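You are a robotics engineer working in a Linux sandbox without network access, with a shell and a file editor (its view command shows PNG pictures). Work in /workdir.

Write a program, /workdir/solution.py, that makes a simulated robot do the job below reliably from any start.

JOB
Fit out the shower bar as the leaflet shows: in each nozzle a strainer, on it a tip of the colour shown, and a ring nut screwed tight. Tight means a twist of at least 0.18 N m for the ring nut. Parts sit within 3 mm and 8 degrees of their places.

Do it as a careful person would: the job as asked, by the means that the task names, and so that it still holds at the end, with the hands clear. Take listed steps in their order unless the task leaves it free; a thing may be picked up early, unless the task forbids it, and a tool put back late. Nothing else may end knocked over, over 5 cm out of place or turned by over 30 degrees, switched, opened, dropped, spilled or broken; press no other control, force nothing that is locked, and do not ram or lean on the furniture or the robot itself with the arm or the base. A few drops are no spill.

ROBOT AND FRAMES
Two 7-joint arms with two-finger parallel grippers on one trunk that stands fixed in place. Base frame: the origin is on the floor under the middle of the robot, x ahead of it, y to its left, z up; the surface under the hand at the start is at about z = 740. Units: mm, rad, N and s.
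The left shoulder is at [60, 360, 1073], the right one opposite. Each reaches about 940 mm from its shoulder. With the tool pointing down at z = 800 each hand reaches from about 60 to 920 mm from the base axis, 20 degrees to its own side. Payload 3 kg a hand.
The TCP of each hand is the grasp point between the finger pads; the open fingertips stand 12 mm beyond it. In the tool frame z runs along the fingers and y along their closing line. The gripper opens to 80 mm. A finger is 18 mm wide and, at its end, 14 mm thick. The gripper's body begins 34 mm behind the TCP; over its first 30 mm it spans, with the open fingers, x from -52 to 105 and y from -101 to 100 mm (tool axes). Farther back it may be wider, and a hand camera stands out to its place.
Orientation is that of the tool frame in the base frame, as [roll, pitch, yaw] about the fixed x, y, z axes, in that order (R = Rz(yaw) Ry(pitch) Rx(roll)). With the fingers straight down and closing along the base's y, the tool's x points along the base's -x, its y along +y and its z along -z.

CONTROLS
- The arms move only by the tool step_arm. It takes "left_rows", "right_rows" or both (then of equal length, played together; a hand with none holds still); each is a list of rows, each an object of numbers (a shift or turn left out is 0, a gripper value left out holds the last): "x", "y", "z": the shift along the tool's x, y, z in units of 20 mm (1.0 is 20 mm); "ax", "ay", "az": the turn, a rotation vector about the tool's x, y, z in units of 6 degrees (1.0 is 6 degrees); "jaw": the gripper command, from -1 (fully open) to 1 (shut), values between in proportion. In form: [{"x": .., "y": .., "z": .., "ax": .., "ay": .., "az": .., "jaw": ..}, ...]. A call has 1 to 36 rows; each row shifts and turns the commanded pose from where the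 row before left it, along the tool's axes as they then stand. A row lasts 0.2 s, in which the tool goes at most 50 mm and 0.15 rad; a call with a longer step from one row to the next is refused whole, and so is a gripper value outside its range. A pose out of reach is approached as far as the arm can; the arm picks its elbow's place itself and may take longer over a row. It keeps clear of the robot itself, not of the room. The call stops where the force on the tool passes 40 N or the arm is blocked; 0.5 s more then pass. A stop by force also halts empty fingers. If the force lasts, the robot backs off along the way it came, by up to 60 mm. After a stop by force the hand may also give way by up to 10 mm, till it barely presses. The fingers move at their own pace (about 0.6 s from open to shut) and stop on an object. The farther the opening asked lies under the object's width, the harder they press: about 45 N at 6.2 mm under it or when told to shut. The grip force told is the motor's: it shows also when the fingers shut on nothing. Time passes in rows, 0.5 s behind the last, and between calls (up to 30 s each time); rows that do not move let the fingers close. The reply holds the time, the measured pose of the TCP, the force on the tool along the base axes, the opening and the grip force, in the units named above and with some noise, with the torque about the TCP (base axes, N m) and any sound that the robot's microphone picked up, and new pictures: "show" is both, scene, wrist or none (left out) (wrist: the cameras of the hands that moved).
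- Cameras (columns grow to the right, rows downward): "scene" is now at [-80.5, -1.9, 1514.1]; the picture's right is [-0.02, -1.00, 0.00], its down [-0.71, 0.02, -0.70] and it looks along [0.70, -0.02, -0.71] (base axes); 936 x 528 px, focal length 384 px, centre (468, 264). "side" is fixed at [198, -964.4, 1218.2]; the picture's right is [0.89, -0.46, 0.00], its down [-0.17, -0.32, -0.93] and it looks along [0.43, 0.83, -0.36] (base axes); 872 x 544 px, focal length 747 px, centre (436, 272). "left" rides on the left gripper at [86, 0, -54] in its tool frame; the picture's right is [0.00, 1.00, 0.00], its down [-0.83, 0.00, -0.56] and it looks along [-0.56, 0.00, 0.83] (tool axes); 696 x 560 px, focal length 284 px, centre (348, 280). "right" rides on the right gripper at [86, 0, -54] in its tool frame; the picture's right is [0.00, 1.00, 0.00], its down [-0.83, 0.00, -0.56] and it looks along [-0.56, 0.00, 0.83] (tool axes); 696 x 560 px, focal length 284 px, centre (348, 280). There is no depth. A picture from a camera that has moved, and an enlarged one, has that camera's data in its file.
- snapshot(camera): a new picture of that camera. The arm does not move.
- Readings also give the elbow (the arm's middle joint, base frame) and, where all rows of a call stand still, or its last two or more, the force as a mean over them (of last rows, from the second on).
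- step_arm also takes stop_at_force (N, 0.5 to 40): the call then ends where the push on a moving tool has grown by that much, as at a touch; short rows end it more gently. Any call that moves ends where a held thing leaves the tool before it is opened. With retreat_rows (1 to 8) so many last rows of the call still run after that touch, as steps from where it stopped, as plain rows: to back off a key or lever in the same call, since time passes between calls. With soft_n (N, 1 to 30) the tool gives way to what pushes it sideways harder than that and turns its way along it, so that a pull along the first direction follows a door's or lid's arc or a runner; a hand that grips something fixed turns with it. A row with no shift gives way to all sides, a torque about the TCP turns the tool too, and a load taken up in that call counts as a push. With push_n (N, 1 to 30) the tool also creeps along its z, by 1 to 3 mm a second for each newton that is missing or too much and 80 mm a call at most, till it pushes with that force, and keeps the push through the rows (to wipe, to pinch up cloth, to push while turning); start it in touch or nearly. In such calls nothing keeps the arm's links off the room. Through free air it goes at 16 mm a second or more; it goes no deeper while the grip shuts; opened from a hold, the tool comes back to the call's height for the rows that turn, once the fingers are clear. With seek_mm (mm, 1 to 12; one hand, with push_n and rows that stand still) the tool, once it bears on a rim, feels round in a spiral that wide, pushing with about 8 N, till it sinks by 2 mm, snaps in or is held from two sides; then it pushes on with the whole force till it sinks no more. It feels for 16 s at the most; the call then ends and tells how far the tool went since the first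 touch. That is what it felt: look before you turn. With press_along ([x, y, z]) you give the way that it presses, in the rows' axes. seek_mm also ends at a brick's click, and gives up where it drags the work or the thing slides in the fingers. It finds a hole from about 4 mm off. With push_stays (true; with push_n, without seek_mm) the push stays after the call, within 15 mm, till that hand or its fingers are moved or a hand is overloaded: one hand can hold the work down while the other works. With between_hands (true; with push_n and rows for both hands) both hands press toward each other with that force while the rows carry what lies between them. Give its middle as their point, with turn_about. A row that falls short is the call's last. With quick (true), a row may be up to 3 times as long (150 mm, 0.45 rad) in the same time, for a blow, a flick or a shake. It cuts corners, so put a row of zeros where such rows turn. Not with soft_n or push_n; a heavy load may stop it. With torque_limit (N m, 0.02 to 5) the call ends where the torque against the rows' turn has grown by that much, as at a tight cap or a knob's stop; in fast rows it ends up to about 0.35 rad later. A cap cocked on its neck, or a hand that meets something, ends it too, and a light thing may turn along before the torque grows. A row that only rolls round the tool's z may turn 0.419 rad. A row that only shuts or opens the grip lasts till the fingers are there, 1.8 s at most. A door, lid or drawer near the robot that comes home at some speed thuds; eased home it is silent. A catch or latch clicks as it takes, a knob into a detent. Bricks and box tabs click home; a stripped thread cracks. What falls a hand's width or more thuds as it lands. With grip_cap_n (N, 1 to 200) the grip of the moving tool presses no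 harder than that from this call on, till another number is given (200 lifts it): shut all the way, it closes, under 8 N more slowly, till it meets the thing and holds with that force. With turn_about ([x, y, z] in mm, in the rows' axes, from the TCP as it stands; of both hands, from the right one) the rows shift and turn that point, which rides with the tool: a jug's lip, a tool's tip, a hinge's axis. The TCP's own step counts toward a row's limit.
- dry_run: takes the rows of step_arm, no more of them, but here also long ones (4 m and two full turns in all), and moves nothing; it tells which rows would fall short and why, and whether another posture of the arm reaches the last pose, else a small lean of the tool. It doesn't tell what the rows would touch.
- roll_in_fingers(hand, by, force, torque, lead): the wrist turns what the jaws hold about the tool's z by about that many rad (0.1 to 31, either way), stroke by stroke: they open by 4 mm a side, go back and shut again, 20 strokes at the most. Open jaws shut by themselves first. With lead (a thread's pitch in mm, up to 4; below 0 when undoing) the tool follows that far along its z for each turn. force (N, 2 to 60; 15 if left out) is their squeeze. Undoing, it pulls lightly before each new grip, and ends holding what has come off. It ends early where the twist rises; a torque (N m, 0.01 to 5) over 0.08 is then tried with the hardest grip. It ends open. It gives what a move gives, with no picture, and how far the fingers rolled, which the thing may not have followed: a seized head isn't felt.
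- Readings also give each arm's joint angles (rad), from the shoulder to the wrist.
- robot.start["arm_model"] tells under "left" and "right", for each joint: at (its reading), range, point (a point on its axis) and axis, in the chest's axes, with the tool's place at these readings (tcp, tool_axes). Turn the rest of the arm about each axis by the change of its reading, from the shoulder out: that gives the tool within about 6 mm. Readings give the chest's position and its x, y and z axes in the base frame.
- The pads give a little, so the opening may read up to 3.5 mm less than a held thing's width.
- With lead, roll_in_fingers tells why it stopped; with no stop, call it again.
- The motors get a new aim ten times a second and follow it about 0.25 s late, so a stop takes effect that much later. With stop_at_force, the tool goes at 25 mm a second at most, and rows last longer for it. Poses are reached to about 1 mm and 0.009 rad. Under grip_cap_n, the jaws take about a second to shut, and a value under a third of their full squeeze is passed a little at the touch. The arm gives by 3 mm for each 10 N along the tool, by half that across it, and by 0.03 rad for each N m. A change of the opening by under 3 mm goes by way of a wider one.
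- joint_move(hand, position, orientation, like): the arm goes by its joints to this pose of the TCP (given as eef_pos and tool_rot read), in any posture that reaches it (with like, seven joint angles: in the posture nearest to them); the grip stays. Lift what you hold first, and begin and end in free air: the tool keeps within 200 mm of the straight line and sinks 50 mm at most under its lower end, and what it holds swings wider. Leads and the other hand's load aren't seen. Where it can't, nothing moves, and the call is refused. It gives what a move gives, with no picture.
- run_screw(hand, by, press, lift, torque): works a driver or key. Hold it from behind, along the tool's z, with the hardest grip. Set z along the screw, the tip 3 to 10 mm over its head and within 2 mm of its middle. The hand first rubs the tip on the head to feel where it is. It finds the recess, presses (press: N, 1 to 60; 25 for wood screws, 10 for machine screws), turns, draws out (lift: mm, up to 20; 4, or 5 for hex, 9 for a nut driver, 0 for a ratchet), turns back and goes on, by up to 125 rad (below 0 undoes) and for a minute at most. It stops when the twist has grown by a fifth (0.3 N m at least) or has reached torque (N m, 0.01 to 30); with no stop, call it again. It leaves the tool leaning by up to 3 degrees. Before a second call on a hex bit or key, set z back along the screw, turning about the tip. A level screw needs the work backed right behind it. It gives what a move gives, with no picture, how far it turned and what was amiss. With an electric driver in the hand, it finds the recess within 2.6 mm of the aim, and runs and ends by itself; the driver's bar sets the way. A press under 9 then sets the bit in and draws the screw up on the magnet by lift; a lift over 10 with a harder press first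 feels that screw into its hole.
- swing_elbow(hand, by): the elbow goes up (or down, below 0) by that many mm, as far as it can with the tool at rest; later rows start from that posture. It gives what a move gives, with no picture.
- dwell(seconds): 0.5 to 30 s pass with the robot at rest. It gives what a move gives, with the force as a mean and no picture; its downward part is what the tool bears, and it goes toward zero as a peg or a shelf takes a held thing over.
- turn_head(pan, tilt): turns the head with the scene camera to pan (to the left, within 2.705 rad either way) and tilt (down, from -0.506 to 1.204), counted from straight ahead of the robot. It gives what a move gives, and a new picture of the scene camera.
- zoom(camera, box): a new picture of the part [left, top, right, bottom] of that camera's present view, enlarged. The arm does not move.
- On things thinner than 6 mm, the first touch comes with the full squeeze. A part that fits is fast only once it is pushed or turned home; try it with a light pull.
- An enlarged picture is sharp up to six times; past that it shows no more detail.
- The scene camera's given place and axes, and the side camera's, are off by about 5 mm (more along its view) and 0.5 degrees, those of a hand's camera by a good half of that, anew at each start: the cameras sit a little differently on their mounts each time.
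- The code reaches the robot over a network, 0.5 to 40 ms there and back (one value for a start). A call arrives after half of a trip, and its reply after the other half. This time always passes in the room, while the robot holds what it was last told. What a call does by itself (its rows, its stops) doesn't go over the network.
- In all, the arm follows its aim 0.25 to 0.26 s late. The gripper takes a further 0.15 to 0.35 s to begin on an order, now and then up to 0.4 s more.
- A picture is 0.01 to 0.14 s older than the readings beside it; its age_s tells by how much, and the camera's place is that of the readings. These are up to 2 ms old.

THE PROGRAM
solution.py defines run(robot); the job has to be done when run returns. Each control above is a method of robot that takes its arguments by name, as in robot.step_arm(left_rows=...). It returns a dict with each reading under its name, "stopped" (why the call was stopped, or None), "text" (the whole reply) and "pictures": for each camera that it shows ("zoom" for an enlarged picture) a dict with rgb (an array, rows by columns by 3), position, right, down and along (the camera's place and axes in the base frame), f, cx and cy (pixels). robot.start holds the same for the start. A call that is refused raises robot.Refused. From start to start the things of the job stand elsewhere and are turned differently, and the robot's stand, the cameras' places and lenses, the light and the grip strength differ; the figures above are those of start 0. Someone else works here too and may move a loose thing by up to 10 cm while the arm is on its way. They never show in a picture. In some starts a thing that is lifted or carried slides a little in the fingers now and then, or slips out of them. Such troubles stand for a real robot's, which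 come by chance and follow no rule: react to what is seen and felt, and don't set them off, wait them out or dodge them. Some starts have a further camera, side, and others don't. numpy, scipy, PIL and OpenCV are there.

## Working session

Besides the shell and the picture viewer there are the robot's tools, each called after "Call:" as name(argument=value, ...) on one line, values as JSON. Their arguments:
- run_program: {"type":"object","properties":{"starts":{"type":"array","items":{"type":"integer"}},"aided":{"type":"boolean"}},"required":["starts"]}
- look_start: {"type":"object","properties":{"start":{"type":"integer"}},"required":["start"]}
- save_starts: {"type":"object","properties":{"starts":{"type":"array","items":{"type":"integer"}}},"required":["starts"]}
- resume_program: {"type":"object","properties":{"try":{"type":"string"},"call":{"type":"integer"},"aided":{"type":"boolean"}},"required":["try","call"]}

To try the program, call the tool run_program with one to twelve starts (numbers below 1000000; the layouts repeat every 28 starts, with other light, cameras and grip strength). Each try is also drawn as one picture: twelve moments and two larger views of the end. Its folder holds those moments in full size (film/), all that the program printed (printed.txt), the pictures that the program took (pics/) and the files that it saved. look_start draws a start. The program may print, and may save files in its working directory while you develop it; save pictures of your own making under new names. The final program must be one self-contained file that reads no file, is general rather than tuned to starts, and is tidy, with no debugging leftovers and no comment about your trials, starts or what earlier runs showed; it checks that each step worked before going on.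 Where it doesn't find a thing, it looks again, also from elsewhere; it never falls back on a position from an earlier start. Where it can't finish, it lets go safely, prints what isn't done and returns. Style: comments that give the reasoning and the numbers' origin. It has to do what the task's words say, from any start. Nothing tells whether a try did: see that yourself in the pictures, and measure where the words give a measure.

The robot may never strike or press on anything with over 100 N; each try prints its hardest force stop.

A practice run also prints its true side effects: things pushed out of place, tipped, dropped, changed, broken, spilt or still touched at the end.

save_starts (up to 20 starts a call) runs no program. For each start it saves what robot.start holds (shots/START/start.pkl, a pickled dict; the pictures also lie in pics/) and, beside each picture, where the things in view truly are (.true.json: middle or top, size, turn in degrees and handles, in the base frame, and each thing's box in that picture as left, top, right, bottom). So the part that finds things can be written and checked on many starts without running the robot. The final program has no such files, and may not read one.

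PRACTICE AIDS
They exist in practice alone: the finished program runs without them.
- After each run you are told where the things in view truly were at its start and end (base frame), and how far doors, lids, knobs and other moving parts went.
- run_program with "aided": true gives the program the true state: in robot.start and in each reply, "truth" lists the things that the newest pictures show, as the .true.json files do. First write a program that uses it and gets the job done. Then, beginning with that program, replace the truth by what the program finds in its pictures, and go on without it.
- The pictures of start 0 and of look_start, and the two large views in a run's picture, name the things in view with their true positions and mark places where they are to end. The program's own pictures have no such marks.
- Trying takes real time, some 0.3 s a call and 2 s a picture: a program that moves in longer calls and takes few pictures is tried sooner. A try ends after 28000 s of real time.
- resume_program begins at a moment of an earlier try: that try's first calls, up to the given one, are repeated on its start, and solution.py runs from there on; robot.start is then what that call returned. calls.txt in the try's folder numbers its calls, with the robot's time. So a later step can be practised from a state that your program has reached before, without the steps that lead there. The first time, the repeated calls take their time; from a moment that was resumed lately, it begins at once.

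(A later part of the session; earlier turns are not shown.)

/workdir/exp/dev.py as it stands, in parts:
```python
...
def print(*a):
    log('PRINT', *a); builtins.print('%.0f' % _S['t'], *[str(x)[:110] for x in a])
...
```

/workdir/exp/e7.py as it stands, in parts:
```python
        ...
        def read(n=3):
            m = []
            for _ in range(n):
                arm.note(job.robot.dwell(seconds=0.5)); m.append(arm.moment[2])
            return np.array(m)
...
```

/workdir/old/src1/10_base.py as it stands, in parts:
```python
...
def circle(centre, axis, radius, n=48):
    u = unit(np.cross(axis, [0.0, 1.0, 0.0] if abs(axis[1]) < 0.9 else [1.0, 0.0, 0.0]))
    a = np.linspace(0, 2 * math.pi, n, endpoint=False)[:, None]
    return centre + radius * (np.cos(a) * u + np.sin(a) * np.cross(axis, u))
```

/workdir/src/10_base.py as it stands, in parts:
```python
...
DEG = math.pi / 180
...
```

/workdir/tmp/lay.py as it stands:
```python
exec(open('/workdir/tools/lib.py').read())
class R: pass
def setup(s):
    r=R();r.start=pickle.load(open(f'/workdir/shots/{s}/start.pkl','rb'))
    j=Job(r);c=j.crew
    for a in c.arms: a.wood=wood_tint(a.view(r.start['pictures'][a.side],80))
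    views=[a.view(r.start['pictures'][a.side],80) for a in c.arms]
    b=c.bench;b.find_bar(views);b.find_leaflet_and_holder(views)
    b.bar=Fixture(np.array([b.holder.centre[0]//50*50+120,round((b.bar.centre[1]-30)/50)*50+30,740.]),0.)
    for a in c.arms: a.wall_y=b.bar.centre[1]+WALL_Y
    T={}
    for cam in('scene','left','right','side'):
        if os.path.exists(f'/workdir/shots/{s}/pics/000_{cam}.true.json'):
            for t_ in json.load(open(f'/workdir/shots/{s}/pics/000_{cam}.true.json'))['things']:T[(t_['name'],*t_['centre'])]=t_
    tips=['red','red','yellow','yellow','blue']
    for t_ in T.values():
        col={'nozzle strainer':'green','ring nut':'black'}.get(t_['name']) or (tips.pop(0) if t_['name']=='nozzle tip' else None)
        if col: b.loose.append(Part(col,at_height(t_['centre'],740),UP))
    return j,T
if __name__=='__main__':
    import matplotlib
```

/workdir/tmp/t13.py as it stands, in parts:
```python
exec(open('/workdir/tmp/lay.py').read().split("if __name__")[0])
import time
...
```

```bash
cd /workdir; grep -v -E "route|any_pose|play|swing" runs/044_start23/log.txt | cut -c1-230 | head -60; echo ------; grep -v -E "route|any_pose  ?[a-z]* \[|#.* any_pose|swing" runs/044_start24/log.txt | cut -c1-230 | sed -n 1,140p
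```

```text
  29.2  cal right [-0.24 -1.24  1.55] [ 0.11 -0.03  0.35] off [0.   0.   1.36] bias [ 0.4   0.07 -0.8 ]
  60.5  cal left [ 2.55  3.16 -3.26] [0.11 0.03 0.03] off [1.21 0.35 0.4 ] bias [-0.6  -0.47 -0.3 ]
  60.5  update + green[ 813. -164.]/4 green[744. -17.]/4 green[682.   9.]/3 green[573. 157.]/14 red[ 696. -202.]/4 yellow[841. 251.]/4 yellow[678. -76.]/3 blue[585.  15.]/3 black[ 697. -428.]/4 black[ 667. -270.]/3 black[ 636. -19
  60.5  update + green[585. 239.]/3 -
  60.5  bar Fixture(centre=array([770.91, -69.47, 740.  ]), angle=np.float64(-0.0001798428787786674)) leaflet Fixture(centre=array([ 914.91, -188.  ,  740.  ]), angle=np.float64(-0.05235987755982989)) holder Fixture(centre=array([
  60.5  search
  86.5   update + red[805.   2.]/3 -
  86.5  examine green [743.8 -18.1 740. ] t0.0
 100.8   #1 examine green [743. -18. 740.] t0.1 d [-0.82  0.11 -0.02] s 0.52 
 100.8  examine red [805.2   1.7 740. ] t0.0
 116.6   #14 examine red [804.7   1.6 740.1] t0.4 d [-0.5  -0.18  0.09] s 0.30 
 116.6  fetch Move(9.9 right green [743. -18. 740.] t0.0 pick [736.2 -18.  773. ] y180 l-5 op 30 put None noz None drag None)
 138.1   #15 fetch green [743.7 -17.8 740. ] t0.1 d [0.7  0.2  0.01] s 0.37 
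 144.4   #16 fetch green [742.9 -17.9 740. ] t0.9 d [-0.02  0.06 -0.01] s 0.21 
 147.0  put_down
 151.8   #17 check_grip green [460.5  59.6 764.1] t0.5 d [-0.1  -0.15 -0.21] s 0.46 
 157.0   let_go
 159.5  fetch Move(0.8 right green [682.8   8.5 740. ] t0.0 pick [682.8   8.5 773. ] y30 l0 op 36 put [ 770.9 -139.5  824.5] y15 l0 noz 1 drag None)
 175.6   #18 fetch green [682.1   8.4 740. ] t0.0 d [-0.4  -0.32 -0.  ] s 0.51 
 185.0   #19 fetch green [682.1   9.  740. ] t0.7 d [ 0.01  0.62 -0.02] s 0.55 
 186.5  fit
 189.6   #20 check_grip green [ 770.7 -137.5  837.5] t1.1 d [ 0.58  0.16 -0.41] s 0.47 
 189.6   #21 fit steel [ 771.1 -139.3  808. ] t0.1 d [0.23 0.19 0.01] s 0.44 
 197.0   let_go
 199.2   #22 fit green [ 770.4 -139.6  786.1] t0.9 d [-0.23 -0.19  0.62] s 0.55 
 199.2  fetch Move(0.8 right green [460.3  60.3 740. ] t0.0 pick [460.3  60.3 773. ] y45 l0 op 36 put [770.9 -69.5 824.5] y15 l0 noz 2 drag None)
 211.8   #23 fetch green [461.4  60.5 740. ] t0.1 d [0.07 0.15 0.  ] s 0.52 
 218.2   #24 fetch green [461.8  60.5 740. ] t0.7 d [ 0.38 -0.02 -0.02] s 0.55 
 219.7  fit
 224.2   #25 check_grip green [769.2 -68.5 837.1] t1.2 d [ 0.33  0.1  -0.11] s 0.50 
 224.2   #26 fit steel [770.9 -69.5 808. ] t0.1 d [0.   0.01 0.01] s 0.42 
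 233.9   let_go
 236.4   #27 fit green [770.3 -69.7 785.9] t1.0 d [-0.44 -0.12  0.41] s 0.56 
 236.4  fetch Move(0.8 right green [ 813.  -164.5  740. ] t0.0 pick [ 813.  -164.5  773. ] y-0 l0 op 36 put [ 770.9 -209.5  824.5] y15 l0 noz 0 drag None)
 248.1   #28 fetch green [ 812.7 -164.   740. ] t0.1 d [-0.34  0.52 -0.  ] s 0.55 
 256.6   #29 fetch green [ 812.6 -163.9  740. ] t0.3 d [-0.11  0.12  0.01] s 0.39 
 258.1  fit
 260.8   #30 check_grip green [ 772.  -209.1  836.7] t1.2 d [ 0.62  0.24 -0.07] s 0.48 
 260.8   #31 fit steel [ 771.  -209.2  808. ] t0.1 d [0.15 0.22 0.01] s 0.43 
 268.4   let_go
 271.1   #32 fit green [ 770.1 -209.2  785.7] t0.9 d [-0.85 -0.06  0.18] s 0.56 
 271.1  fetch Move(0.8 left green [585.2 239.8 740. ] t0.0 pick [585.2 239.8 773. ] y-15 l0 op 36 put [770.9  70.5 824.5] y-15 l0 noz 4 drag None)
 288.5   #33 fetch green [585.  239.5 740. ] t0.1 d [ 0.21 -0.07 -0.01] s 0.62 
 298.1   #34 fetch green [585.3 240.3 740. ] t0.6 d [ 0.37  0.74 -0.02] s 0.56 
 299.6  fit
 304.4   #35 check_grip green [769.3  69.8 835.7] t0.9 d [ 0.17 -0.05 -0.11] s 0.53 
 304.4   #36 fit steel [770.9  70.7 808. ] t0.0 d [-0.02  0.13  0.01] s 0.42 
 311.8   let_go
 314.2   #37 fit green [770.8  70.9 785.7] t1.0 d [-0.13  0.53  0.23] s 0.60 
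 314.2  fetch Move(2.2 left green [570.5 164.1 740. ] t0.0 pick [570.5 164.1 773. ] y-15 l7 op 36 put [770.9   0.5 824.5] y-30 l7 noz 3 drag None)
 327.1   #38 fetch green [570.7 164.1 740. ] t0.1 d [ 0.31 -0.19 -0.01] s 0.59 
 333.3   #39 fetch green [571.4 164.9 740. ] t0.8 d [ 0.7   0.8  -0.02] s 0.52 
 334.8  fit
 339.4   #40 check_grip green [770.5   1.9 838.1] t0.0 d [ 0.19 -0.1  -0.06] s 0.49 
 339.4   #41 fit steel [770.8   0.6 808. ] t0.1 d [-0.17  0.09  0.01] s 0.52 
 345.7   let_go
 348.2   #42 fit green [770.1   0.1 785.9] t0.1 d [-0.76 -0.13  0.42] s 0.58 
 348.2  fetch Move(1.2 right red [ 698.6 -201.8  740. ] t0.0 pick [ 698.6 -201.8  760. ] y-0 l0 op 36 put [ 770.9 -209.5  837.7] y15 l0 noz 0 drag None)
 367.6   #43 fetch red [ 698.2 -202.4  740. ] t0.0 d [ 1.29 -0.14 -0.01] s 0.62 
 375.5   #44 fetch red [ 698.3 -202.5  740. ] t0.2 d [ 0.1  -0.12 -0.03] s 0.50 
------
  30.0  cal right [-2.14 -2.07  5.84] [ 0.28 -0.33 -0.08] off [0.   0.   1.32] bias [-0.6  -0.72 -1.  ]
  58.4  cal left [ 3.12  1.19 -5.76] [ 0.2  -0.12 -0.08] off [-0.47 -1.43  0.78] bias [-0.2   0.43 -0.3 ]
  58.4  update + green[734. 135.]/4 green[631.  84.]/3 green[566.  57.]/3 green[562. 131.]/14 red[835. -38.]/4 red[521.  35.]/3 yellow[ 903. -187.]/5 black[834.  58.]/22 black[718.   9.]/21 black[ 719. -243.]/4 black[ 653. -217.]/
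  58.4  update + green[737. 287.]/4 yellow[600. 373.]/3 blue[604. 210.]/3 -
  58.4  bar Fixture(centre=array([769.68,  29.23, 740.  ]), angle=np.float64(0.0007995618469128937)) leaflet Fixture(centre=array([885.68,  82.  , 740.  ]), angle=np.float64(-0.07853981633974483)) holder Fixture(centre=array([662.
  58.4  examine red [834.5 -37.8 740. ] t0.0
  73.3   #1 examine red [836.3 -37.9 739.8] t0.3 d [ 1.72 -0.09 -0.24] s 0.59 
  73.3  examine yellow [ 903.1 -187.3  740. ] t0.0
  85.3   #22 examine yellow [ 905.1 -187.5  739.3] t0.9 d [ 1.96 -0.17 -0.66] s 0.68 
  85.3  examine black [834.   57.6 740. ] t0.0
 100.2   #43 examine black [829.1  57.6 739.6] t0.4 d [-4.99 -0.05 -0.36] s 0.58 
 100.2  fetch Move(12.7 right red [836.3 -37.9 739.8] t0.3 pick [830.6 -38.5 759.8] y6 l16 op 30 put None noz None drag None)
 122.0   #54 fetch red [842.7 -31.4 739.8] t0.3 d [6.42 6.48 0.04] s 0.06 
 128.6   play 1 {'grip_cap_n': 20} [831.1 -38.3 760.5] y6 l16 err [ 0.5 -0.8  0.7] w 15.0 g 20.5 F [-0.3  0.1  0.6] M [-0.03  0.01 -0.03] 
 128.6   #55 fetch red [841.9 -40.4 740. ] t0.4 d [ 5.63 -2.46  0.23] s 0.03 
 130.1  put_down
 137.0   #56 check_grip red [432.3 120.5 764.5] t0.0 d [ 0.29 -0.2   0.45] s 0.55 
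 140.8   play 6 {'stop_at_force': 4} [423.4 120.1 766.9] y-0 l16 err [-0.2  1.1 -0.5] w 15.0 g 20.8 F [-0.7 -0.5  0. ] M [0.01 0.   0.03] 
 143.2   play 8 {'stop_at_force': 2.5} [423.1 119.9 760.8] y-0 l16 err [-0.5  0.9  1.4] w 15.0 g 21.2 F [-0.1  1.3  0. ] M [-0.04  0.01  0.01] stopped in row 8 (right hand): the force on the tool changed by as much as was asked;
 143.2   let_go
 145.7  fetch Move(14.0 right yellow [ 905.1 -187.5  739.3] t0.9 pick [ 903.9 -188.1  759.8] y21 l28 op 30 put None noz None drag None)
 159.5   #57 fetch yellow [ 905.7 -187.   739.5] t0.9 d [0.64 0.45 0.13] s 0.56 
 168.3   play 1 {'grip_cap_n': 20} [ 903.9 -188.1  759.3] y21 l28 err [ 1.  -0.1  0.5] w 15.0 g 20.3 F [-0.2 -0.3  0.7] M [0.03 0.   0.02] 
 168.3   #58 fetch yellow [ 907.  -186.9  739.5] t1.8 d [1.88 0.6  0.17] s 0.32 
 169.8  put_down
 172.1   play 14 {} [ 830.  -202.9  878. ] y21 l7 err [149.5  -7.3   1.4] w 0.2 g 23.9 F [ 0.1 -0.3  1.1] M [-0.01  0.    0.  ] stopped in row 9 (right hand): the held thing left the tool; the commanded pose is no heard: thud
 172.1  PRINT stopped in row 9 (right hand): the held thing left the tool; the commanded pose is now the measured one
 172.1  free_hands
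 177.8  search
 180.3   update + yellow[ 938. -170.]/3 -
 180.3  examine yellow [ 937.5 -169.8  740. ] t0.0
 188.3   #59 examine yellow [ 940.1 -169.3  739.4] t0.6 d [ 2.55  0.54 -0.58] s 0.62 
 188.3  fetch Move(10.7 left black [829.1  57.6 739.6] t0.4 pick [829.   57.6 761.6] y0 l14 op 49 put None noz None drag None)
 201.7   #80 fetch black [829.5  57.4 739.7] t0.4 d [ 0.44 -0.18  0.04] s 0.53 
 201.7   #81 fetch black [829.4  57.5 765.3] t179.6 d [-0.02 -0.01  0.02] s 0.33 
 208.0   play 1 {'grip_cap_n': 20} [828.6  57.3 760.5] y-0 l14 err [-0.3 -0.3 -1.2] w 36.2 g 18.6 F [-0.4  0.4  1.1] M [ 0.    0.03 -0.03] 
 208.0   #82 fetch black [830.3  57.2 739.7] t0.5 d [ 1.23 -0.33  0.07] s 0.18 
 209.6  put_down
 214.8   #83 check_grip black [459.2 -92.2 765.2] t0.0 d [-0.12 -0.31  0.41] s 0.58 
 218.6   play 6 {'stop_at_force': 4} [460.7 -89.6 766.9] y-0 l14 err [-0.2  0.4 -0.3] w 36.2 g 18.2 F [-0.7 -0.2 -0.3] M [ 0.   -0.01  0.  ] 
 220.7   play 8 {'stop_at_force': 2.5} [461.1 -89.  760.6] y0 l14 err [0.2 1.  1.4] w 36.2 g 18.6 F [ 0.2 -0.1  0.6] M [ 0.01 -0.05 -0.01] stopped in row 8 (left hand): the force on the tool changed by as much as was asked; 
 220.7   let_go
 223.0  fetch Move(0.8 left green [737.1 286.6 740. ] t0.0 pick [737.1 286.6 773. ] y-15 l0 op 36 put [769.6 169.2 824.5] y-15 l0 noz 4 drag None)
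 235.6   #84 fetch green [737.8 286.4 740. ] t0.1 d [ 0.4  -0.04  0.01] s 0.61 
 241.6   play 1 {'grip_cap_n': 20} [737.4 286.3 773.4] y-15 l-0 err [-1.3 -0.2  0.4] w 21.1 g 17.4 F [-0.2  0.3  0.8] M [ 0.02  0.02 -0.04] 
 241.6   #85 fetch green [738.  286.3 740. ] t0.6 d [ 0.2  -0.14 -0.02] s 0.56 
 243.1  fit
 246.7   #86 check_grip green [769.1 169.8 838.8] t0.3 d [ 0.1  -0.03 -0.07] s 0.51 
 246.7   #87 fit steel [769.5 169.2 808. ] t0.2 d [-0.05 -0.04  0.02] s 0.44 
 254.1   play 19 {'stop_at_force': 8.0} [769.6 168.8 824.2] y-15 l-1 err [ 0.  -0.2 -1.1] w 21.1 g 18.0 F [-0.6 -0.2 -0.7] M [-0.03  0.    0.01] 
 254.1   let_go
 256.6   #88 fit green [768.8 168.8 786.1] t0.5 d [-0.77 -0.26  0.57] s 0.60 
 256.6  fetch Move(0.8 left green [562.  129.5 740. ] t0.0 pick [562.  129.5 773. ] y-30 l0 op 36 put [769.7  29.2 824.5] y-30 l0 noz 2 drag None)
 266.1   #89 fetch green [562.2 129.6 740. ] t0.1 d [-0.12 -0.28 -0.01] s 0.56 
 271.9   play 1 {'grip_cap_n': 20} [562.7 129.5 772.9] y-30 l0 err [-0.5 -0.1 -0.1] w 21.3 g 17.9 F [ 0.8  0.8 -1. ] M [ 0.   -0.01 -0.01] 
 271.9   #90 fetch green [563.  129.6 740. ] t0.9 d [ 0.71 -0.   -0.01] s 0.55 
 273.3  fit
 277.4   #91 check_grip green [769.8  28.1 837. ] t0.0 d [ 0.15 -0.06 -0.05] s 0.52 
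 277.4   #92 fit steel [769.7  29.3 808. ] t0.1 d [-0.03  0.11  0.01] s 0.46 
 284.3   play 20 {'stop_at_force': 8.0} [769.4  29.1 824. ] y-30 l-1 err [-0.2  1.3 -0.2] w 21.3 g 17.8 F [ 1.1 -0.1  0.1] M [-0.04  0.04 -0.02] 
 284.3   let_go
 286.6   #93 fit green [769.2  28.9 786.2] t0.4 d [-0.45 -0.26  0.74] s 0.60 
 286.6  fetch Move(0.8 right green [566.1  56.6 740. ] t0.0 pick [566.1  56.6 773. ] y45 l0 op 36 put [ 769.8 -110.8  824.5] y15 l0 noz 0 drag None)
 304.1   #94 fetch green [566.5  56.2 740. ] t0.0 d [ 0.08 -0.01 -0.01] s 0.54 
 311.6   play 1 {'grip_cap_n': 20} [566.1  56.  772.5] y45 l0 err [-1.4 -0.2 -0.5] w 20.8 g 17.9 F [0.3 0.3 0.1] M [0.01 0.01 0.  ] 
 311.6   #95 fetch green [566.5  56.4 740. ] t0.5 d [ 0.05  0.15 -0.03] s 0.54 
 313.1  fit
 317.2   #96 check_grip green [ 770.2 -109.9  837.4] t0.9 d [ 0.32  0.12 -0.1 ] s 0.44 
 317.2   #97 fit steel [ 770.2 -110.7  808. ] t0.2 d [0.36 0.11 0.02] s 0.47 
 323.3   play 20 {'stop_at_force': 8.0} [ 768.9 -110.9  822.9] y15 l-1 err [-0.5 -0.6 -0.9] w 20.8 g 18.1 F [ 0.   0.  -0.1] M [-0.01 -0.03  0.01] 
 323.3   let_go
 325.8   #98 fit green [ 769.2 -111.   785.7] t0.9 d [-0.61 -0.53  0.21] s 0.58 
 325.8  fetch Move(0.8 right green [631.3  81.9 740. ] t0.0 pick [631.3  81.9 773. ] y45 l0 op 36 put [769.7 -40.8 824.5] y30 l0 noz 1 drag None)
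 335.8   #99 fetch green [631.9  82.4 740. ] t0.0 d [ 0.19  0.24 -0.01] s 0.55 
 342.3   play 1 {'grip_cap_n': 20} [631.6  82.7 772.1] y45 l-0 err [ 0.7 -0.7 -0.9] w 21.1 g 18.0 F [-0.4 -0.1  0.1] M [0.   0.02 0.01] 
 342.3   #100 fetch green [632.6  82.5 740. ] t0.7 d [ 0.66  0.04 -0.02] s 0.55 
 343.8  fit
 346.1   play 13 {} [718.4   5.6 883.1] y36 l-1 err [-51.2  46.1  13. ] w 0.4 g 0.0 F [ 1.4 -0.8 -0.7] M [0.16 0.1  0.01] stopped in row 9 (right hand): the held thing left the tool; the commanded pose is no
 346.1  PRINT stopped in row 9 (right hand): the held thing left the tool; the commanded pose is now the measured one
 346.1  free_hands
 348.1  search
 362.1   update + green[658.  55.]/2 -
 362.1  fetch Move(0.8 right green [657.8  55.2 740. ] t0.0 pick [657.8  55.2 773. ] y30 l0 op 36 put [769.7 -40.8 824.5] y30 l0 noz 1 drag None)
 379.0   #101 fetch green [652.6  45.  740. ] t0.1 d [ 0.45 -5.48  0.  ] s 0.11 
 379.0   examine green [652.2  50.5 740. ] t0.0
 392.9    #102 examine green [647.8  54.2 740.2] t1.8 d [-4.42  3.74  0.18] s 0.05 
 392.9  fetch Move(21.8 right green [640.1  75.2 747. ] t80.9 pick [659.1  55.1 755.7] y133 l12 op 36 put None noz None drag None)
 413.2   #115 fetch green [640.   75.4 747. ] t80.8 d [-0.09  0.21  0.04] s 0.52 
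 430.9   play 1 {'grip_cap_n': 6} [658.9  54.9 755.2] y134 l12 err [-1.2  0.8 -0.5] w 21.3 g 6.5 F [-0.4  0.1  0.3] M [ 0.04 -0.01  0.02] 
 432.2   play 1 {'grip_cap_n': 20} [658.9  54.9 755.2] y134 l12 err [-1.2  0.8 -0.5] w 21.0 g 17.6 F [ 0.6  0.6 -0.8] M [-0.01 -0.02  0.02] 
 432.2   #116 fetch green [640.7  75.4 746.7] t80.1 d [ 0.62  0.18 -0.24] s 0.65 
 433.7  put_down
 443.4   #117 check_grip green [ 521.4 -179.5  764.3] t1.6 d [-1.54 -0.5   0.  ] s 0.65 
 447.9   play 6 {'stop_at_force': 4} [ 522.4 -178.8  777.8] y15 l-65 err [-0.4  0.   0.7] w 21.0 g 17.5 F [0.1 0.1 0.2] M [-0.03  0.02  0.  ] 
 450.1   play 8 {'stop_at_force': 2.5} [ 522.1 -178.5  769.5] y15 l-65 err [-0.7  0.3  0.4] w 21.0 g 17.6 F [-0.3  0.4 -0.3] M [ 0.    0.   -0.03] 
 450.1   let_go
 452.6  fetch Move(0.8 right green [ 519.5 -180.2  740. ] t0.0 pick [ 519.5 -180.2  773. ] y15 l0 op 36 put [769.7 -40.8 824.5] y30 l0 noz 1 drag None)
 463.2   #118 fetch green [ 521.9 -179.3  740. ] t0.0 d [-0.21  0.18 -0.01] s 0.57 
 468.8   play 1 {'grip_cap_n': 20} [ 522.4 -179.   772.5] y15 l-0 err [ 0.5  1.3 -0.5] w 21.2 g 18.4 F [-0.3  0.5  0.2] M [-0.01 -0.01  0.01] 
 468.8   #119 fetch green [ 522.5 -179.5  740. ] t0.7 d [ 0.63 -0.22 -0.01] s 0.55 
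 470.3  fit
 474.8   #120 check_grip green [770.1 -40.6 837.1] t0.2 d [ 0.26  0.15 -0.08] s 0.49 
 474.8   #121 fit steel [770.  -40.4 808. ] t0.0 d [0.25 0.4  0.01] s 0.41 
 480.6   play 20 {'stop_at_force': 8.0} [770.9 -38.7 838.5] y30 l-1 err [ 0.7 -0.  14.3] w 21.2 g 18.4 F [-0.4 -0.4  0.2] M [-0.05 -0.03 -0.03] stopped in row 11 (right hand): the force on the tool changed by as much as was asked
 482.0   #122 check_grip green [770.  -39.9 837.6] t1.0 d [-0.34 -0.18  0.01] s 0.47 
 482.0   #123 fit steel [770.  -40.6 808. ] t0.1 d [0.29 0.16 0.01] s 0.41 
 488.1   play 20 {'stop_at_force': 8.0} [769.6 -40.  824. ] y30 l-0 err [-0.5 -0.1  0.4] w 21.2 g 18.1 F [ 2.1 -1.  -0.4] M [-0.02 -0.06  0.01] 
 488.1   let_go
 490.6   #124 fit green [769.6 -40.3 785.9] t0.4 d [-0.31 -0.14  0.41] s 0.58 
 490.6  fetch Move(2.4 left green [732.9 132.7 740. ] t0.0 pick [732.9 132.7 773. ] y0 l0 op 36 put [769.6  99.2 824.5] y-15 l0 noz 3 drag None)
 507.1   #125 fetch green [732.2 133.3 740. ] t0.1 d [-0.65  0.59  0.03] s 0.56 
 513.1   play 1 {'grip_cap_n': 20} [731.9 134.4 773.6] y0 l0 err [-0.3  0.2  0.6] w 21.2 g 18.2 F [ 0.2 -0.2 -0.4] M [0.02 0.03 0.02] 
 513.1   #126 fetch green [732.9 134.4 740. ] t0.6 d [ 0.65  1.15 -0.  ] s 0.56 
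 514.6  fit
 517.4   #127 check_grip green [770.2  99.  839. ] t0.0 d [ 0.09 -0.04 -0.03] s 0.49 
 517.4   #128 fit steel [769.6  99.1 808. ] t0.2 d [ 0.02 -0.09  0.02] s 0.47 
 526.5   play 20 {'stop_at_force': 8.0} [768.4  99.4 824.8] y-15 l-1 err [-0.9 -0.2 -0.5] w 21.2 g 17.2 F [0.2 0.1 0.5] M [ 0.01  0.01 -0.02] 
 526.5   let_go
 529.0   #129 fit green [769.5  99.7 786.1] t0.6 d [-0.34  0.51  0.6 ] s 0.63 
 529.0  fetch Move(0.8 left red [428.7 118.8 740. ] t0.0 pick [428.7 118.8 760. ] y-30 l0 op 36 put [769.6 169.2 837.7] y-15 l0 noz 4 drag None)
 538.2   #130 fetch red [428.5 119.8 740. ] t0.0 d [-0.15  0.94 -0.01] s 0.57 
 546.4   play 1 {'grip_cap_n': 20} [428.2 119.7 759.6] y-30 l-0 err [ 0.7 -1.1 -0.4] w 15.2 g 19.5 F [-1.   0.8 -0.9] M [ 0.02  0.01 -0.03] 
 546.4   #131 fetch red [428.6 119.4 740. ] t0.2 d [ 0.06 -0.36 -0.01] s 0.47 
 547.9  fit
 552.0   #132 check_grip red [768.6 169.3 849.6] t0.3 d [-0.03  0.02 -2.21] s 0.56 
 552.0   #133 fit green [769.3 168.9 785.5] t0.2 d [0.51 0.12 0.02] s 0.58 
 557.2   play 8 {'stop_at_force': 8.0} [768.9 169.  839.1] y-15 l0 err [-0.2 -0.9 -0.1] w 15.1 g 20.0 F [ 0.4 -0.4  0.6] M [-0.03  0.    0.02] 
 557.2   let_go
 560.1   #134 fit red [769.9 168.6 817. ] t0.2 d [ 0.4  -0.2   0.26] s 0.62 
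 560.1  fetch Move(0.8 right red [520.9  34.4 740. ] t0.0 pick [520.9  34.4 760. ] y45 l0 op 36 put [ 769.8 -110.8  837.7] y15 l0 noz 0 drag None)
 576.0   #135 fetch red [521.5  35.9 740. ] t0.0 d [ 0.62  1.53 -0.  ] s 0.57 
 581.8   play 1 {'grip_cap_n': 20} [521.8  36.2 760.7] y45 l-0 err [-0.8  0.3 -1.3] w 15.2 g 20.3 F [-0.1  0.8 -0.1] M [-0.02  0.   -0.01] 
 581.8   #136 fetch red [521.7  35.4 740. ] t0.0 d [ 0.18 -0.49 -0.03] s 0.45 
 583.3  fit
 586.7   #137 check_grip red [ 770.9 -109.8  852.1] t0.0 d [ 0.2   0.06 -0.08] s 0.54 
 586.7   #138 fit green [ 769.8 -111.1  785.5] t0.3 d [ 0.58 -0.16  0.01] s 0.54 
 590.9   play 7 {'stop_at_force': 8.0} [ 768.9 -110.7  840.5] y15 l-0 err [ 0.1 -0.1  2.1] w 15.1 g 20.2 F [ 1.2 -0.2  1.9] M [ 0.03 -0.06  0.01] 
 590.9   let_go
 593.2   #139 fit red [ 769.8 -111.   816.7] t0.3 d [ 0.17 -0.25 -0.01] s 0.58 
 593.2  fetch Move(0.8 left yellow [601.1 372.9 740. ] t0.0 pick [601.1 372.9 760. ] y0 l0 op 36 put [769.6  99.2 837.7] y-15 l0 noz 3 drag None)
```

View /workdir/runs/044_start24/film.png

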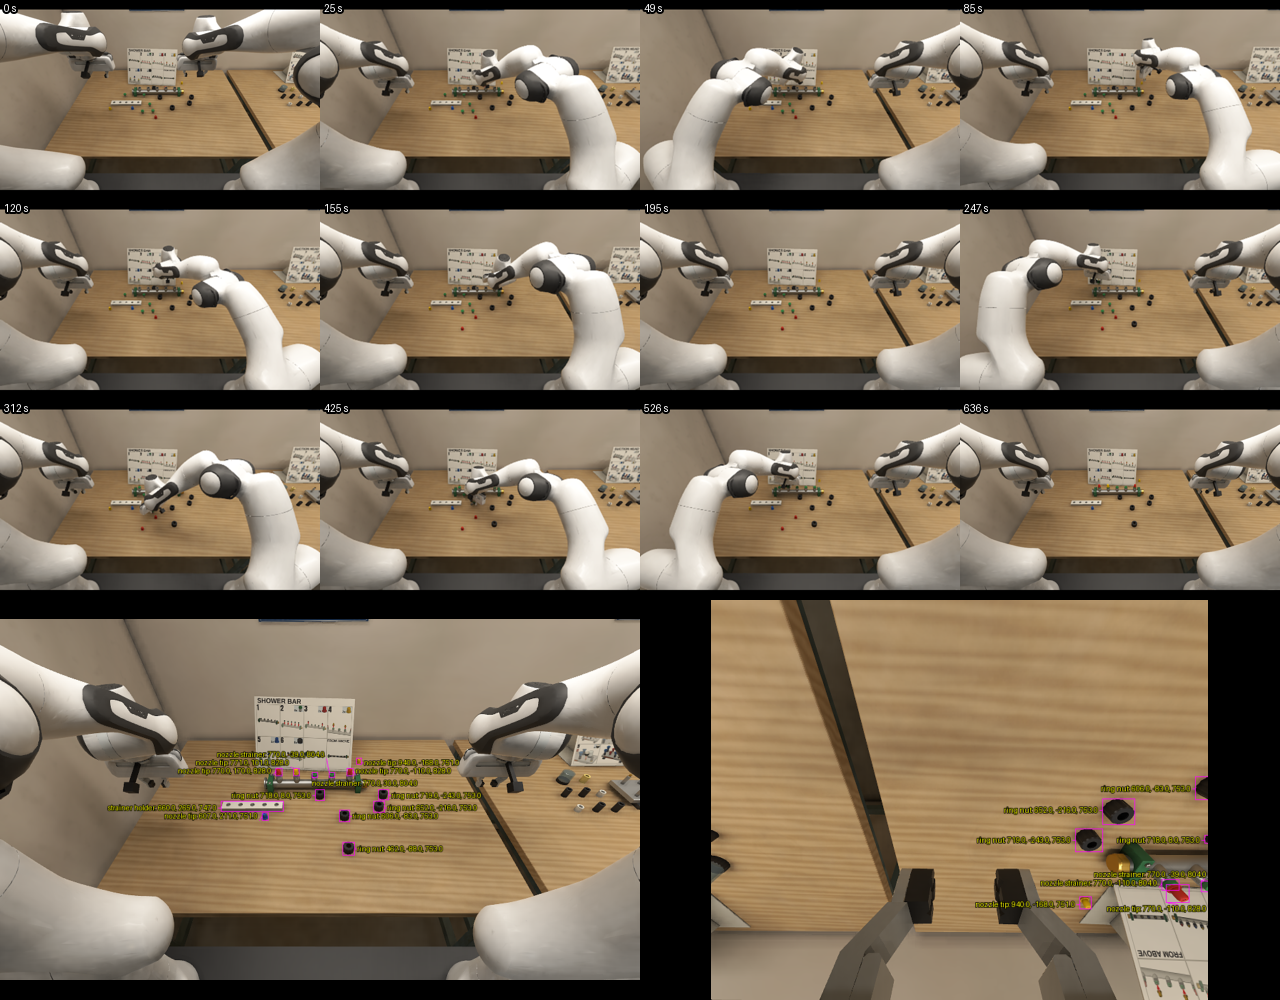

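```bash
cd /workdir && ls shots | sort -n | tr '\n' ' '; grep -E "bar Fixture" runs/044_start2[34]/log.txt | cut -c1-400; cp -r src tmp/src_bak10
```

```text
0 1 2 3 4 5 6 7 8 9 10 11 12 13 1408 2805 28004 56009 140007 280000 280001 420011 560002 700006 840003 999890 runs/044_start23/log.txt:  60.5  bar Fixture(centre=array([770.91, -69.47, 740.  ]), angle=np.float64(-0.0001798428787786674)) leaflet Fixture(centre=array([ 914.91, -188.  ,  740.  ]), angle=np.float64(-0.05235987755982989)) holder Fixture(centre=array([664., 166., 740.]), angle=np.float64(0.0))
runs/044_start24/log.txt:  58.4  bar Fixture(centre=array([769.68,  29.23, 740.  ]), angle=np.float64(0.0007995618469128937)) leaflet Fixture(centre=array([885.68,  82.  , 740.  ]), angle=np.float64(-0.07853981633974483)) holder Fixture(centre=array([662., 264., 740.]), angle=np.float64(0.0))
```

Call:
save_starts(starts=[14,15,16,17,18,19,20,21,22,23,24,25,26,27,42,51])

```text
shots/14: start.pkl, pics/000_scene.true.json, pics/000_right.true.json, pics/000_left.true.json, pics/000_side.true.json
shots/15: start.pkl, pics/000_scene.true.json, pics/000_right.true.json, pics/000_left.true.json, pics/000_side.true.json
shots/16: start.pkl, pics/000_scene.true.json, pics/000_right.true.json, pics/000_left.true.json, pics/000_side.true.json
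shots/17: start.pkl, pics/000_scene.true.json, pics/000_right.true.json, pics/000_left.true.json, pics/000_side.true.json
shots/18: start.pkl, pics/000_scene.true.json, pics/000_right.true.json, pics/000_left.true.json, pics/000_side.true.json
shots/19: start.pkl, pics/000_scene.true.json, pics/000_right.true.json, pics/000_left.true.json, pics/000_side.true.json
shots/20: start.pkl, pics/000_scene.true.json, pics/000_right.true.json, pics/000_left.true.json, pics/000_side.true.json
shots/21: start.pkl, pics/000_scene.true.json, pics/000_right.true.json, pics/000_left.true.json, pics/000_side.true.json
shots/22: start.pkl, pics/000_scene.true.json, pics/000_right.true.json, pics/000_left.true.json, pics/000_side.true.json
shots/23: start.pkl, pics/000_scene.true.json, pics/000_right.true.json, pics/000_left.true.json, pics/000_side.true.json
shots/24: start.pkl, pics/000_scene.true.json, pics/000_right.true.json, pics/000_left.true.json, pics/000_side.true.json
shots/25: start.pkl, pics/000_scene.true.json, pics/000_right.true.json, pics/000_left.true.json, pics/000_side.true.json
shots/26: start.pkl, pics/000_scene.true.json, pics/000_right.true.json, pics/000_left.true.json, pics/000_side.true.json
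shots/27: start.pkl, pics/000_scene.true.json, pics/000_right.true.json, pics/000_left.true.json, pics/000_side.true.json
shots/42: start.pkl, pics/000_scene.true.json, pics/000_right.true.json, pics/000_left.true.json, pics/000_side.true.json
shots/51: start.pkl, pics/000_scene.true.json, pics/000_right.true.json, pics/000_left.true.json, pics/000_side.true.json
```

```bash
cd /workdir && cat > tmp/dist.py <<'E'
exec(open('/workdir/tmp/lay.py').read().split("if __name__")[0])
import matplotlib; matplotlib.use('Agg'); import matplotlib.pyplot as plt
out={}
for s in list(range(28))+[42,51]:
    j,T=setup(s); b=j.bench
    out[s]=dict(bar=b.bar.centre, leaflet=None if b.leaflet is None else (b.leaflet.centre,b.leaflet.angle), holder=(b.holder.centre,b.holder.angle), parts=[(p.colour,p.foot) for p in b.loose])
    print(s,b.bar.centre[:2],None if b.leaflet is None else (b.leaflet.centre[:2],round(b.leaflet.angle/DEG)),len(b.loose), [ (p.colour[0:3],*p.foot[:2].astype(int).tolist()) for p in b.loose if p.foot[0]>b.bar.centre[0] and abs(p.foot[1]-b.bar.centre[1])<260])
pickle.dump(out,open('tmp/layouts.pkl','wb'))
fig,ax=plt.subplots(2,1,figsize=(12,12))
for s,d in out.items():
    for c,f in d['parts']:
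        c={'green':'g','black':'k'}.get(c,'r')
        ax[0].plot(-f[1],f[0],c+'.'); ax[1].plot(-(f[1]-d['bar'][1]),f[0]-d['bar'][0],c+'.')
for sg in(1,-1):
    a=np.linspace(-1.2,1.2,100)
    for r in (800,880): ax[0].plot(-(360*sg+r*np.sin(a)),60+r*np.cos(a),'b-',lw=.5)
ax[0].set_ylim(400,1000);ax[0].set_xlim(-650,650)
ax[1].plot([-206,218,218,-206,-206],[-17,-17,17,17,-17],'b')
for a in ax:a.set_aspect('equal');a.grid()
plt.tight_layout();plt.savefig('tmp/dist.png',dpi=80)
E
python3 tmp/dist.py
```

```text
Traceback (most recent call last):
  File "/workdir/tmp/dist.py", line 2, in <module>
    import matplotlib; matplotlib.use('Agg'); import matplotlib.pyplot as plt
    ^^^^^^^^^^^^^^^^^
ModuleNotFoundError: No module named 'matplotlib'
```

```bash
cd /workdir && python3 - <<'E'
s=open('tmp/dist.py').read()
s=s.replace("import matplotlib; matplotlib.use('Agg'); import matplotlib.pyplot as plt\n","")
s=s[:s.index("fig,ax=")]+'''
img=np.full((1200,1400,3),255,np.uint8)
def P(x,y,k): return (int(700-y),int(1020-x)) if k==0 else (int(700-y),int(820-x))
for s,d in out.items():
    for c,f in d['parts']:
        c={'green':(0,160,0),'black':(0,0,0)}.get(c,(0,0,255))
        cv2.circle(img,P(f[0],f[1],0),3,c,-1); cv2.circle(img,P(*(f-d['bar'])[:2],1),3,c,-1)
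for sg in(1,-1):
    for r in (800,880): cv2.ellipse(img,P(60,360*sg,0),(r,r),0,225,315,(255,0,0),1)
cv2.rectangle(img,P(-17,206,1),P(17,-218,1),(255,0,0),1)
for x in range(500,1001,100): cv2.putText(img,str(x),P(x,690,0),0,.5,(0,0,0),1)
for x in range(-300,201,100): cv2.putText(img,str(x),P(x,690,1),0,.5,(0,0,0),1)
cv2.imwrite('tmp/dist.png',img)
'''
open('tmp/dist.py','w').write(s)
E
python3 tmp/dist.py
```

```text
0 [770. -70.] (array([ 914., -146.]), 2) 15 [('red', 822, -215)]
1 [ 770. -120.] (array([876.,   2.]), -4) 15 [('gre', 787, 129)]
2 [770. -70.] (array([834., -88.]), 3) 15 []
3 [770. 130.] (array([872., 222.]), 14) 15 []
4 [770. -70.] (array([880.,  14.]), -6) 15 [('gre', 806, 171), ('bla', 947, -316)]
5 [ 770. -120.] (array([ 902., -152.]), -3) 15 [('bla', 824, -112), ('bla', 825, -341)]
6 [770. -20.] (array([894.,  78.]), 2) 15 [('gre', 801, 208), ('blu', 822, -113)]
7 [770. -70.] (array([902., -46.]), -2) 15 [('bla', 822, -37)]
8 [770.  30.] (array([892., -40.]), 3) 15 [('gre', 803, 257), ('bla', 815, -53)]
9 [ 770. -120.] (array([ 892., -116.]), 2) 15 [('gre', 821, 20), ('bla', 811, -190)]
10 [770.  30.] (array([924.,  18.]), -2) 15 [('yel', 863, 2), ('gre', 819, 34)]
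11 [770. -20.] (array([904., -12.]), 2) 15 [('yel', 814, -2), ('bla', 840, -123)]
12 [820. -70.] (array([970.,  54.]), 0) 15 [('red', 889, 94), ('bla', 896, -71)]
13 [ 770. -170.] (array([ 898., -174.]), 2) 15 [('red', 851, -159), ('yel', 806, -197), ('gre', 858, 81), ('bla', 856, -359)]
14 [770.  30.] (array([862., 104.]), 7) 14 [('red', 799, 257), ('yel', 823, -185)]
15 [770.  30.] (array([870.,  50.]), -4) 15 [('red', 822, -55), ('gre', 808, 254), ('gre', 823, 119)]
16 [ 820. -120.] (array([ 886., -100.]), -3) 15 [('bla', 902, -371)]
17 [770.  30.] (array([852., 108.]), 4) 15 [('gre', 800, 73), ('bla', 896, -185)]
18 [770. -70.] (array([904., -72.]), -3) 15 [('gre', 828, -17), ('bla', 849, -279), ('bla', 841, -139)]
19 [770.  30.] (array([886.,  82.]), 9) 15 [('yel', 812, 23), ('yel', 811, -68), ('bla', 911, -211)]
20 [770.  30.] (array([874., 148.]), 0) 15 [('red', 827, 243), ('red', 809, 93), ('blu', 860, -109), ('bla', 864, -189)]
21 [770. -70.] (array([908.,  18.]), -3) 15 [('yel', 824, 27), ('bla', 843, -267)]
22 [770.  30.] (array([902.,  -2.]), -2) 15 [('gre', 851, 182), ('gre', 827, 117), ('bla', 846, -83)]
23 [770. -70.] (array([ 914., -184.]), -3) 15 [('red', 803, 1), ('gre', 812, -164)]
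24 [770.  30.] (array([892.,  88.]), -4) 15 [('yel', 905, -187), ('blu', 836, -37), ('bla', 829, 59)]
25 [ 820. -120.] (array([ 924., -104.]), -7) 15 [('gre', 842, 99), ('bla', 848, -362)]
26 [ 820. -170.] (array([ 954., -100.]), 4) 15 [('red', 909, -276), ('yel', 853, -271), ('bla', 945, -412)]
27 [770.  30.] (array([858., 126.]), -3) 15 [('gre', 807, 130), ('bla', 891, -143)]
42 [770.  30.] (array([866., 106.]), 6) 14 [('red', 799, 257), ('yel', 823, -185)]
51 [770. -70.] (array([ 916., -182.]), -3) 15 [('red', 803, 1), ('gre', 812, -164)]
```

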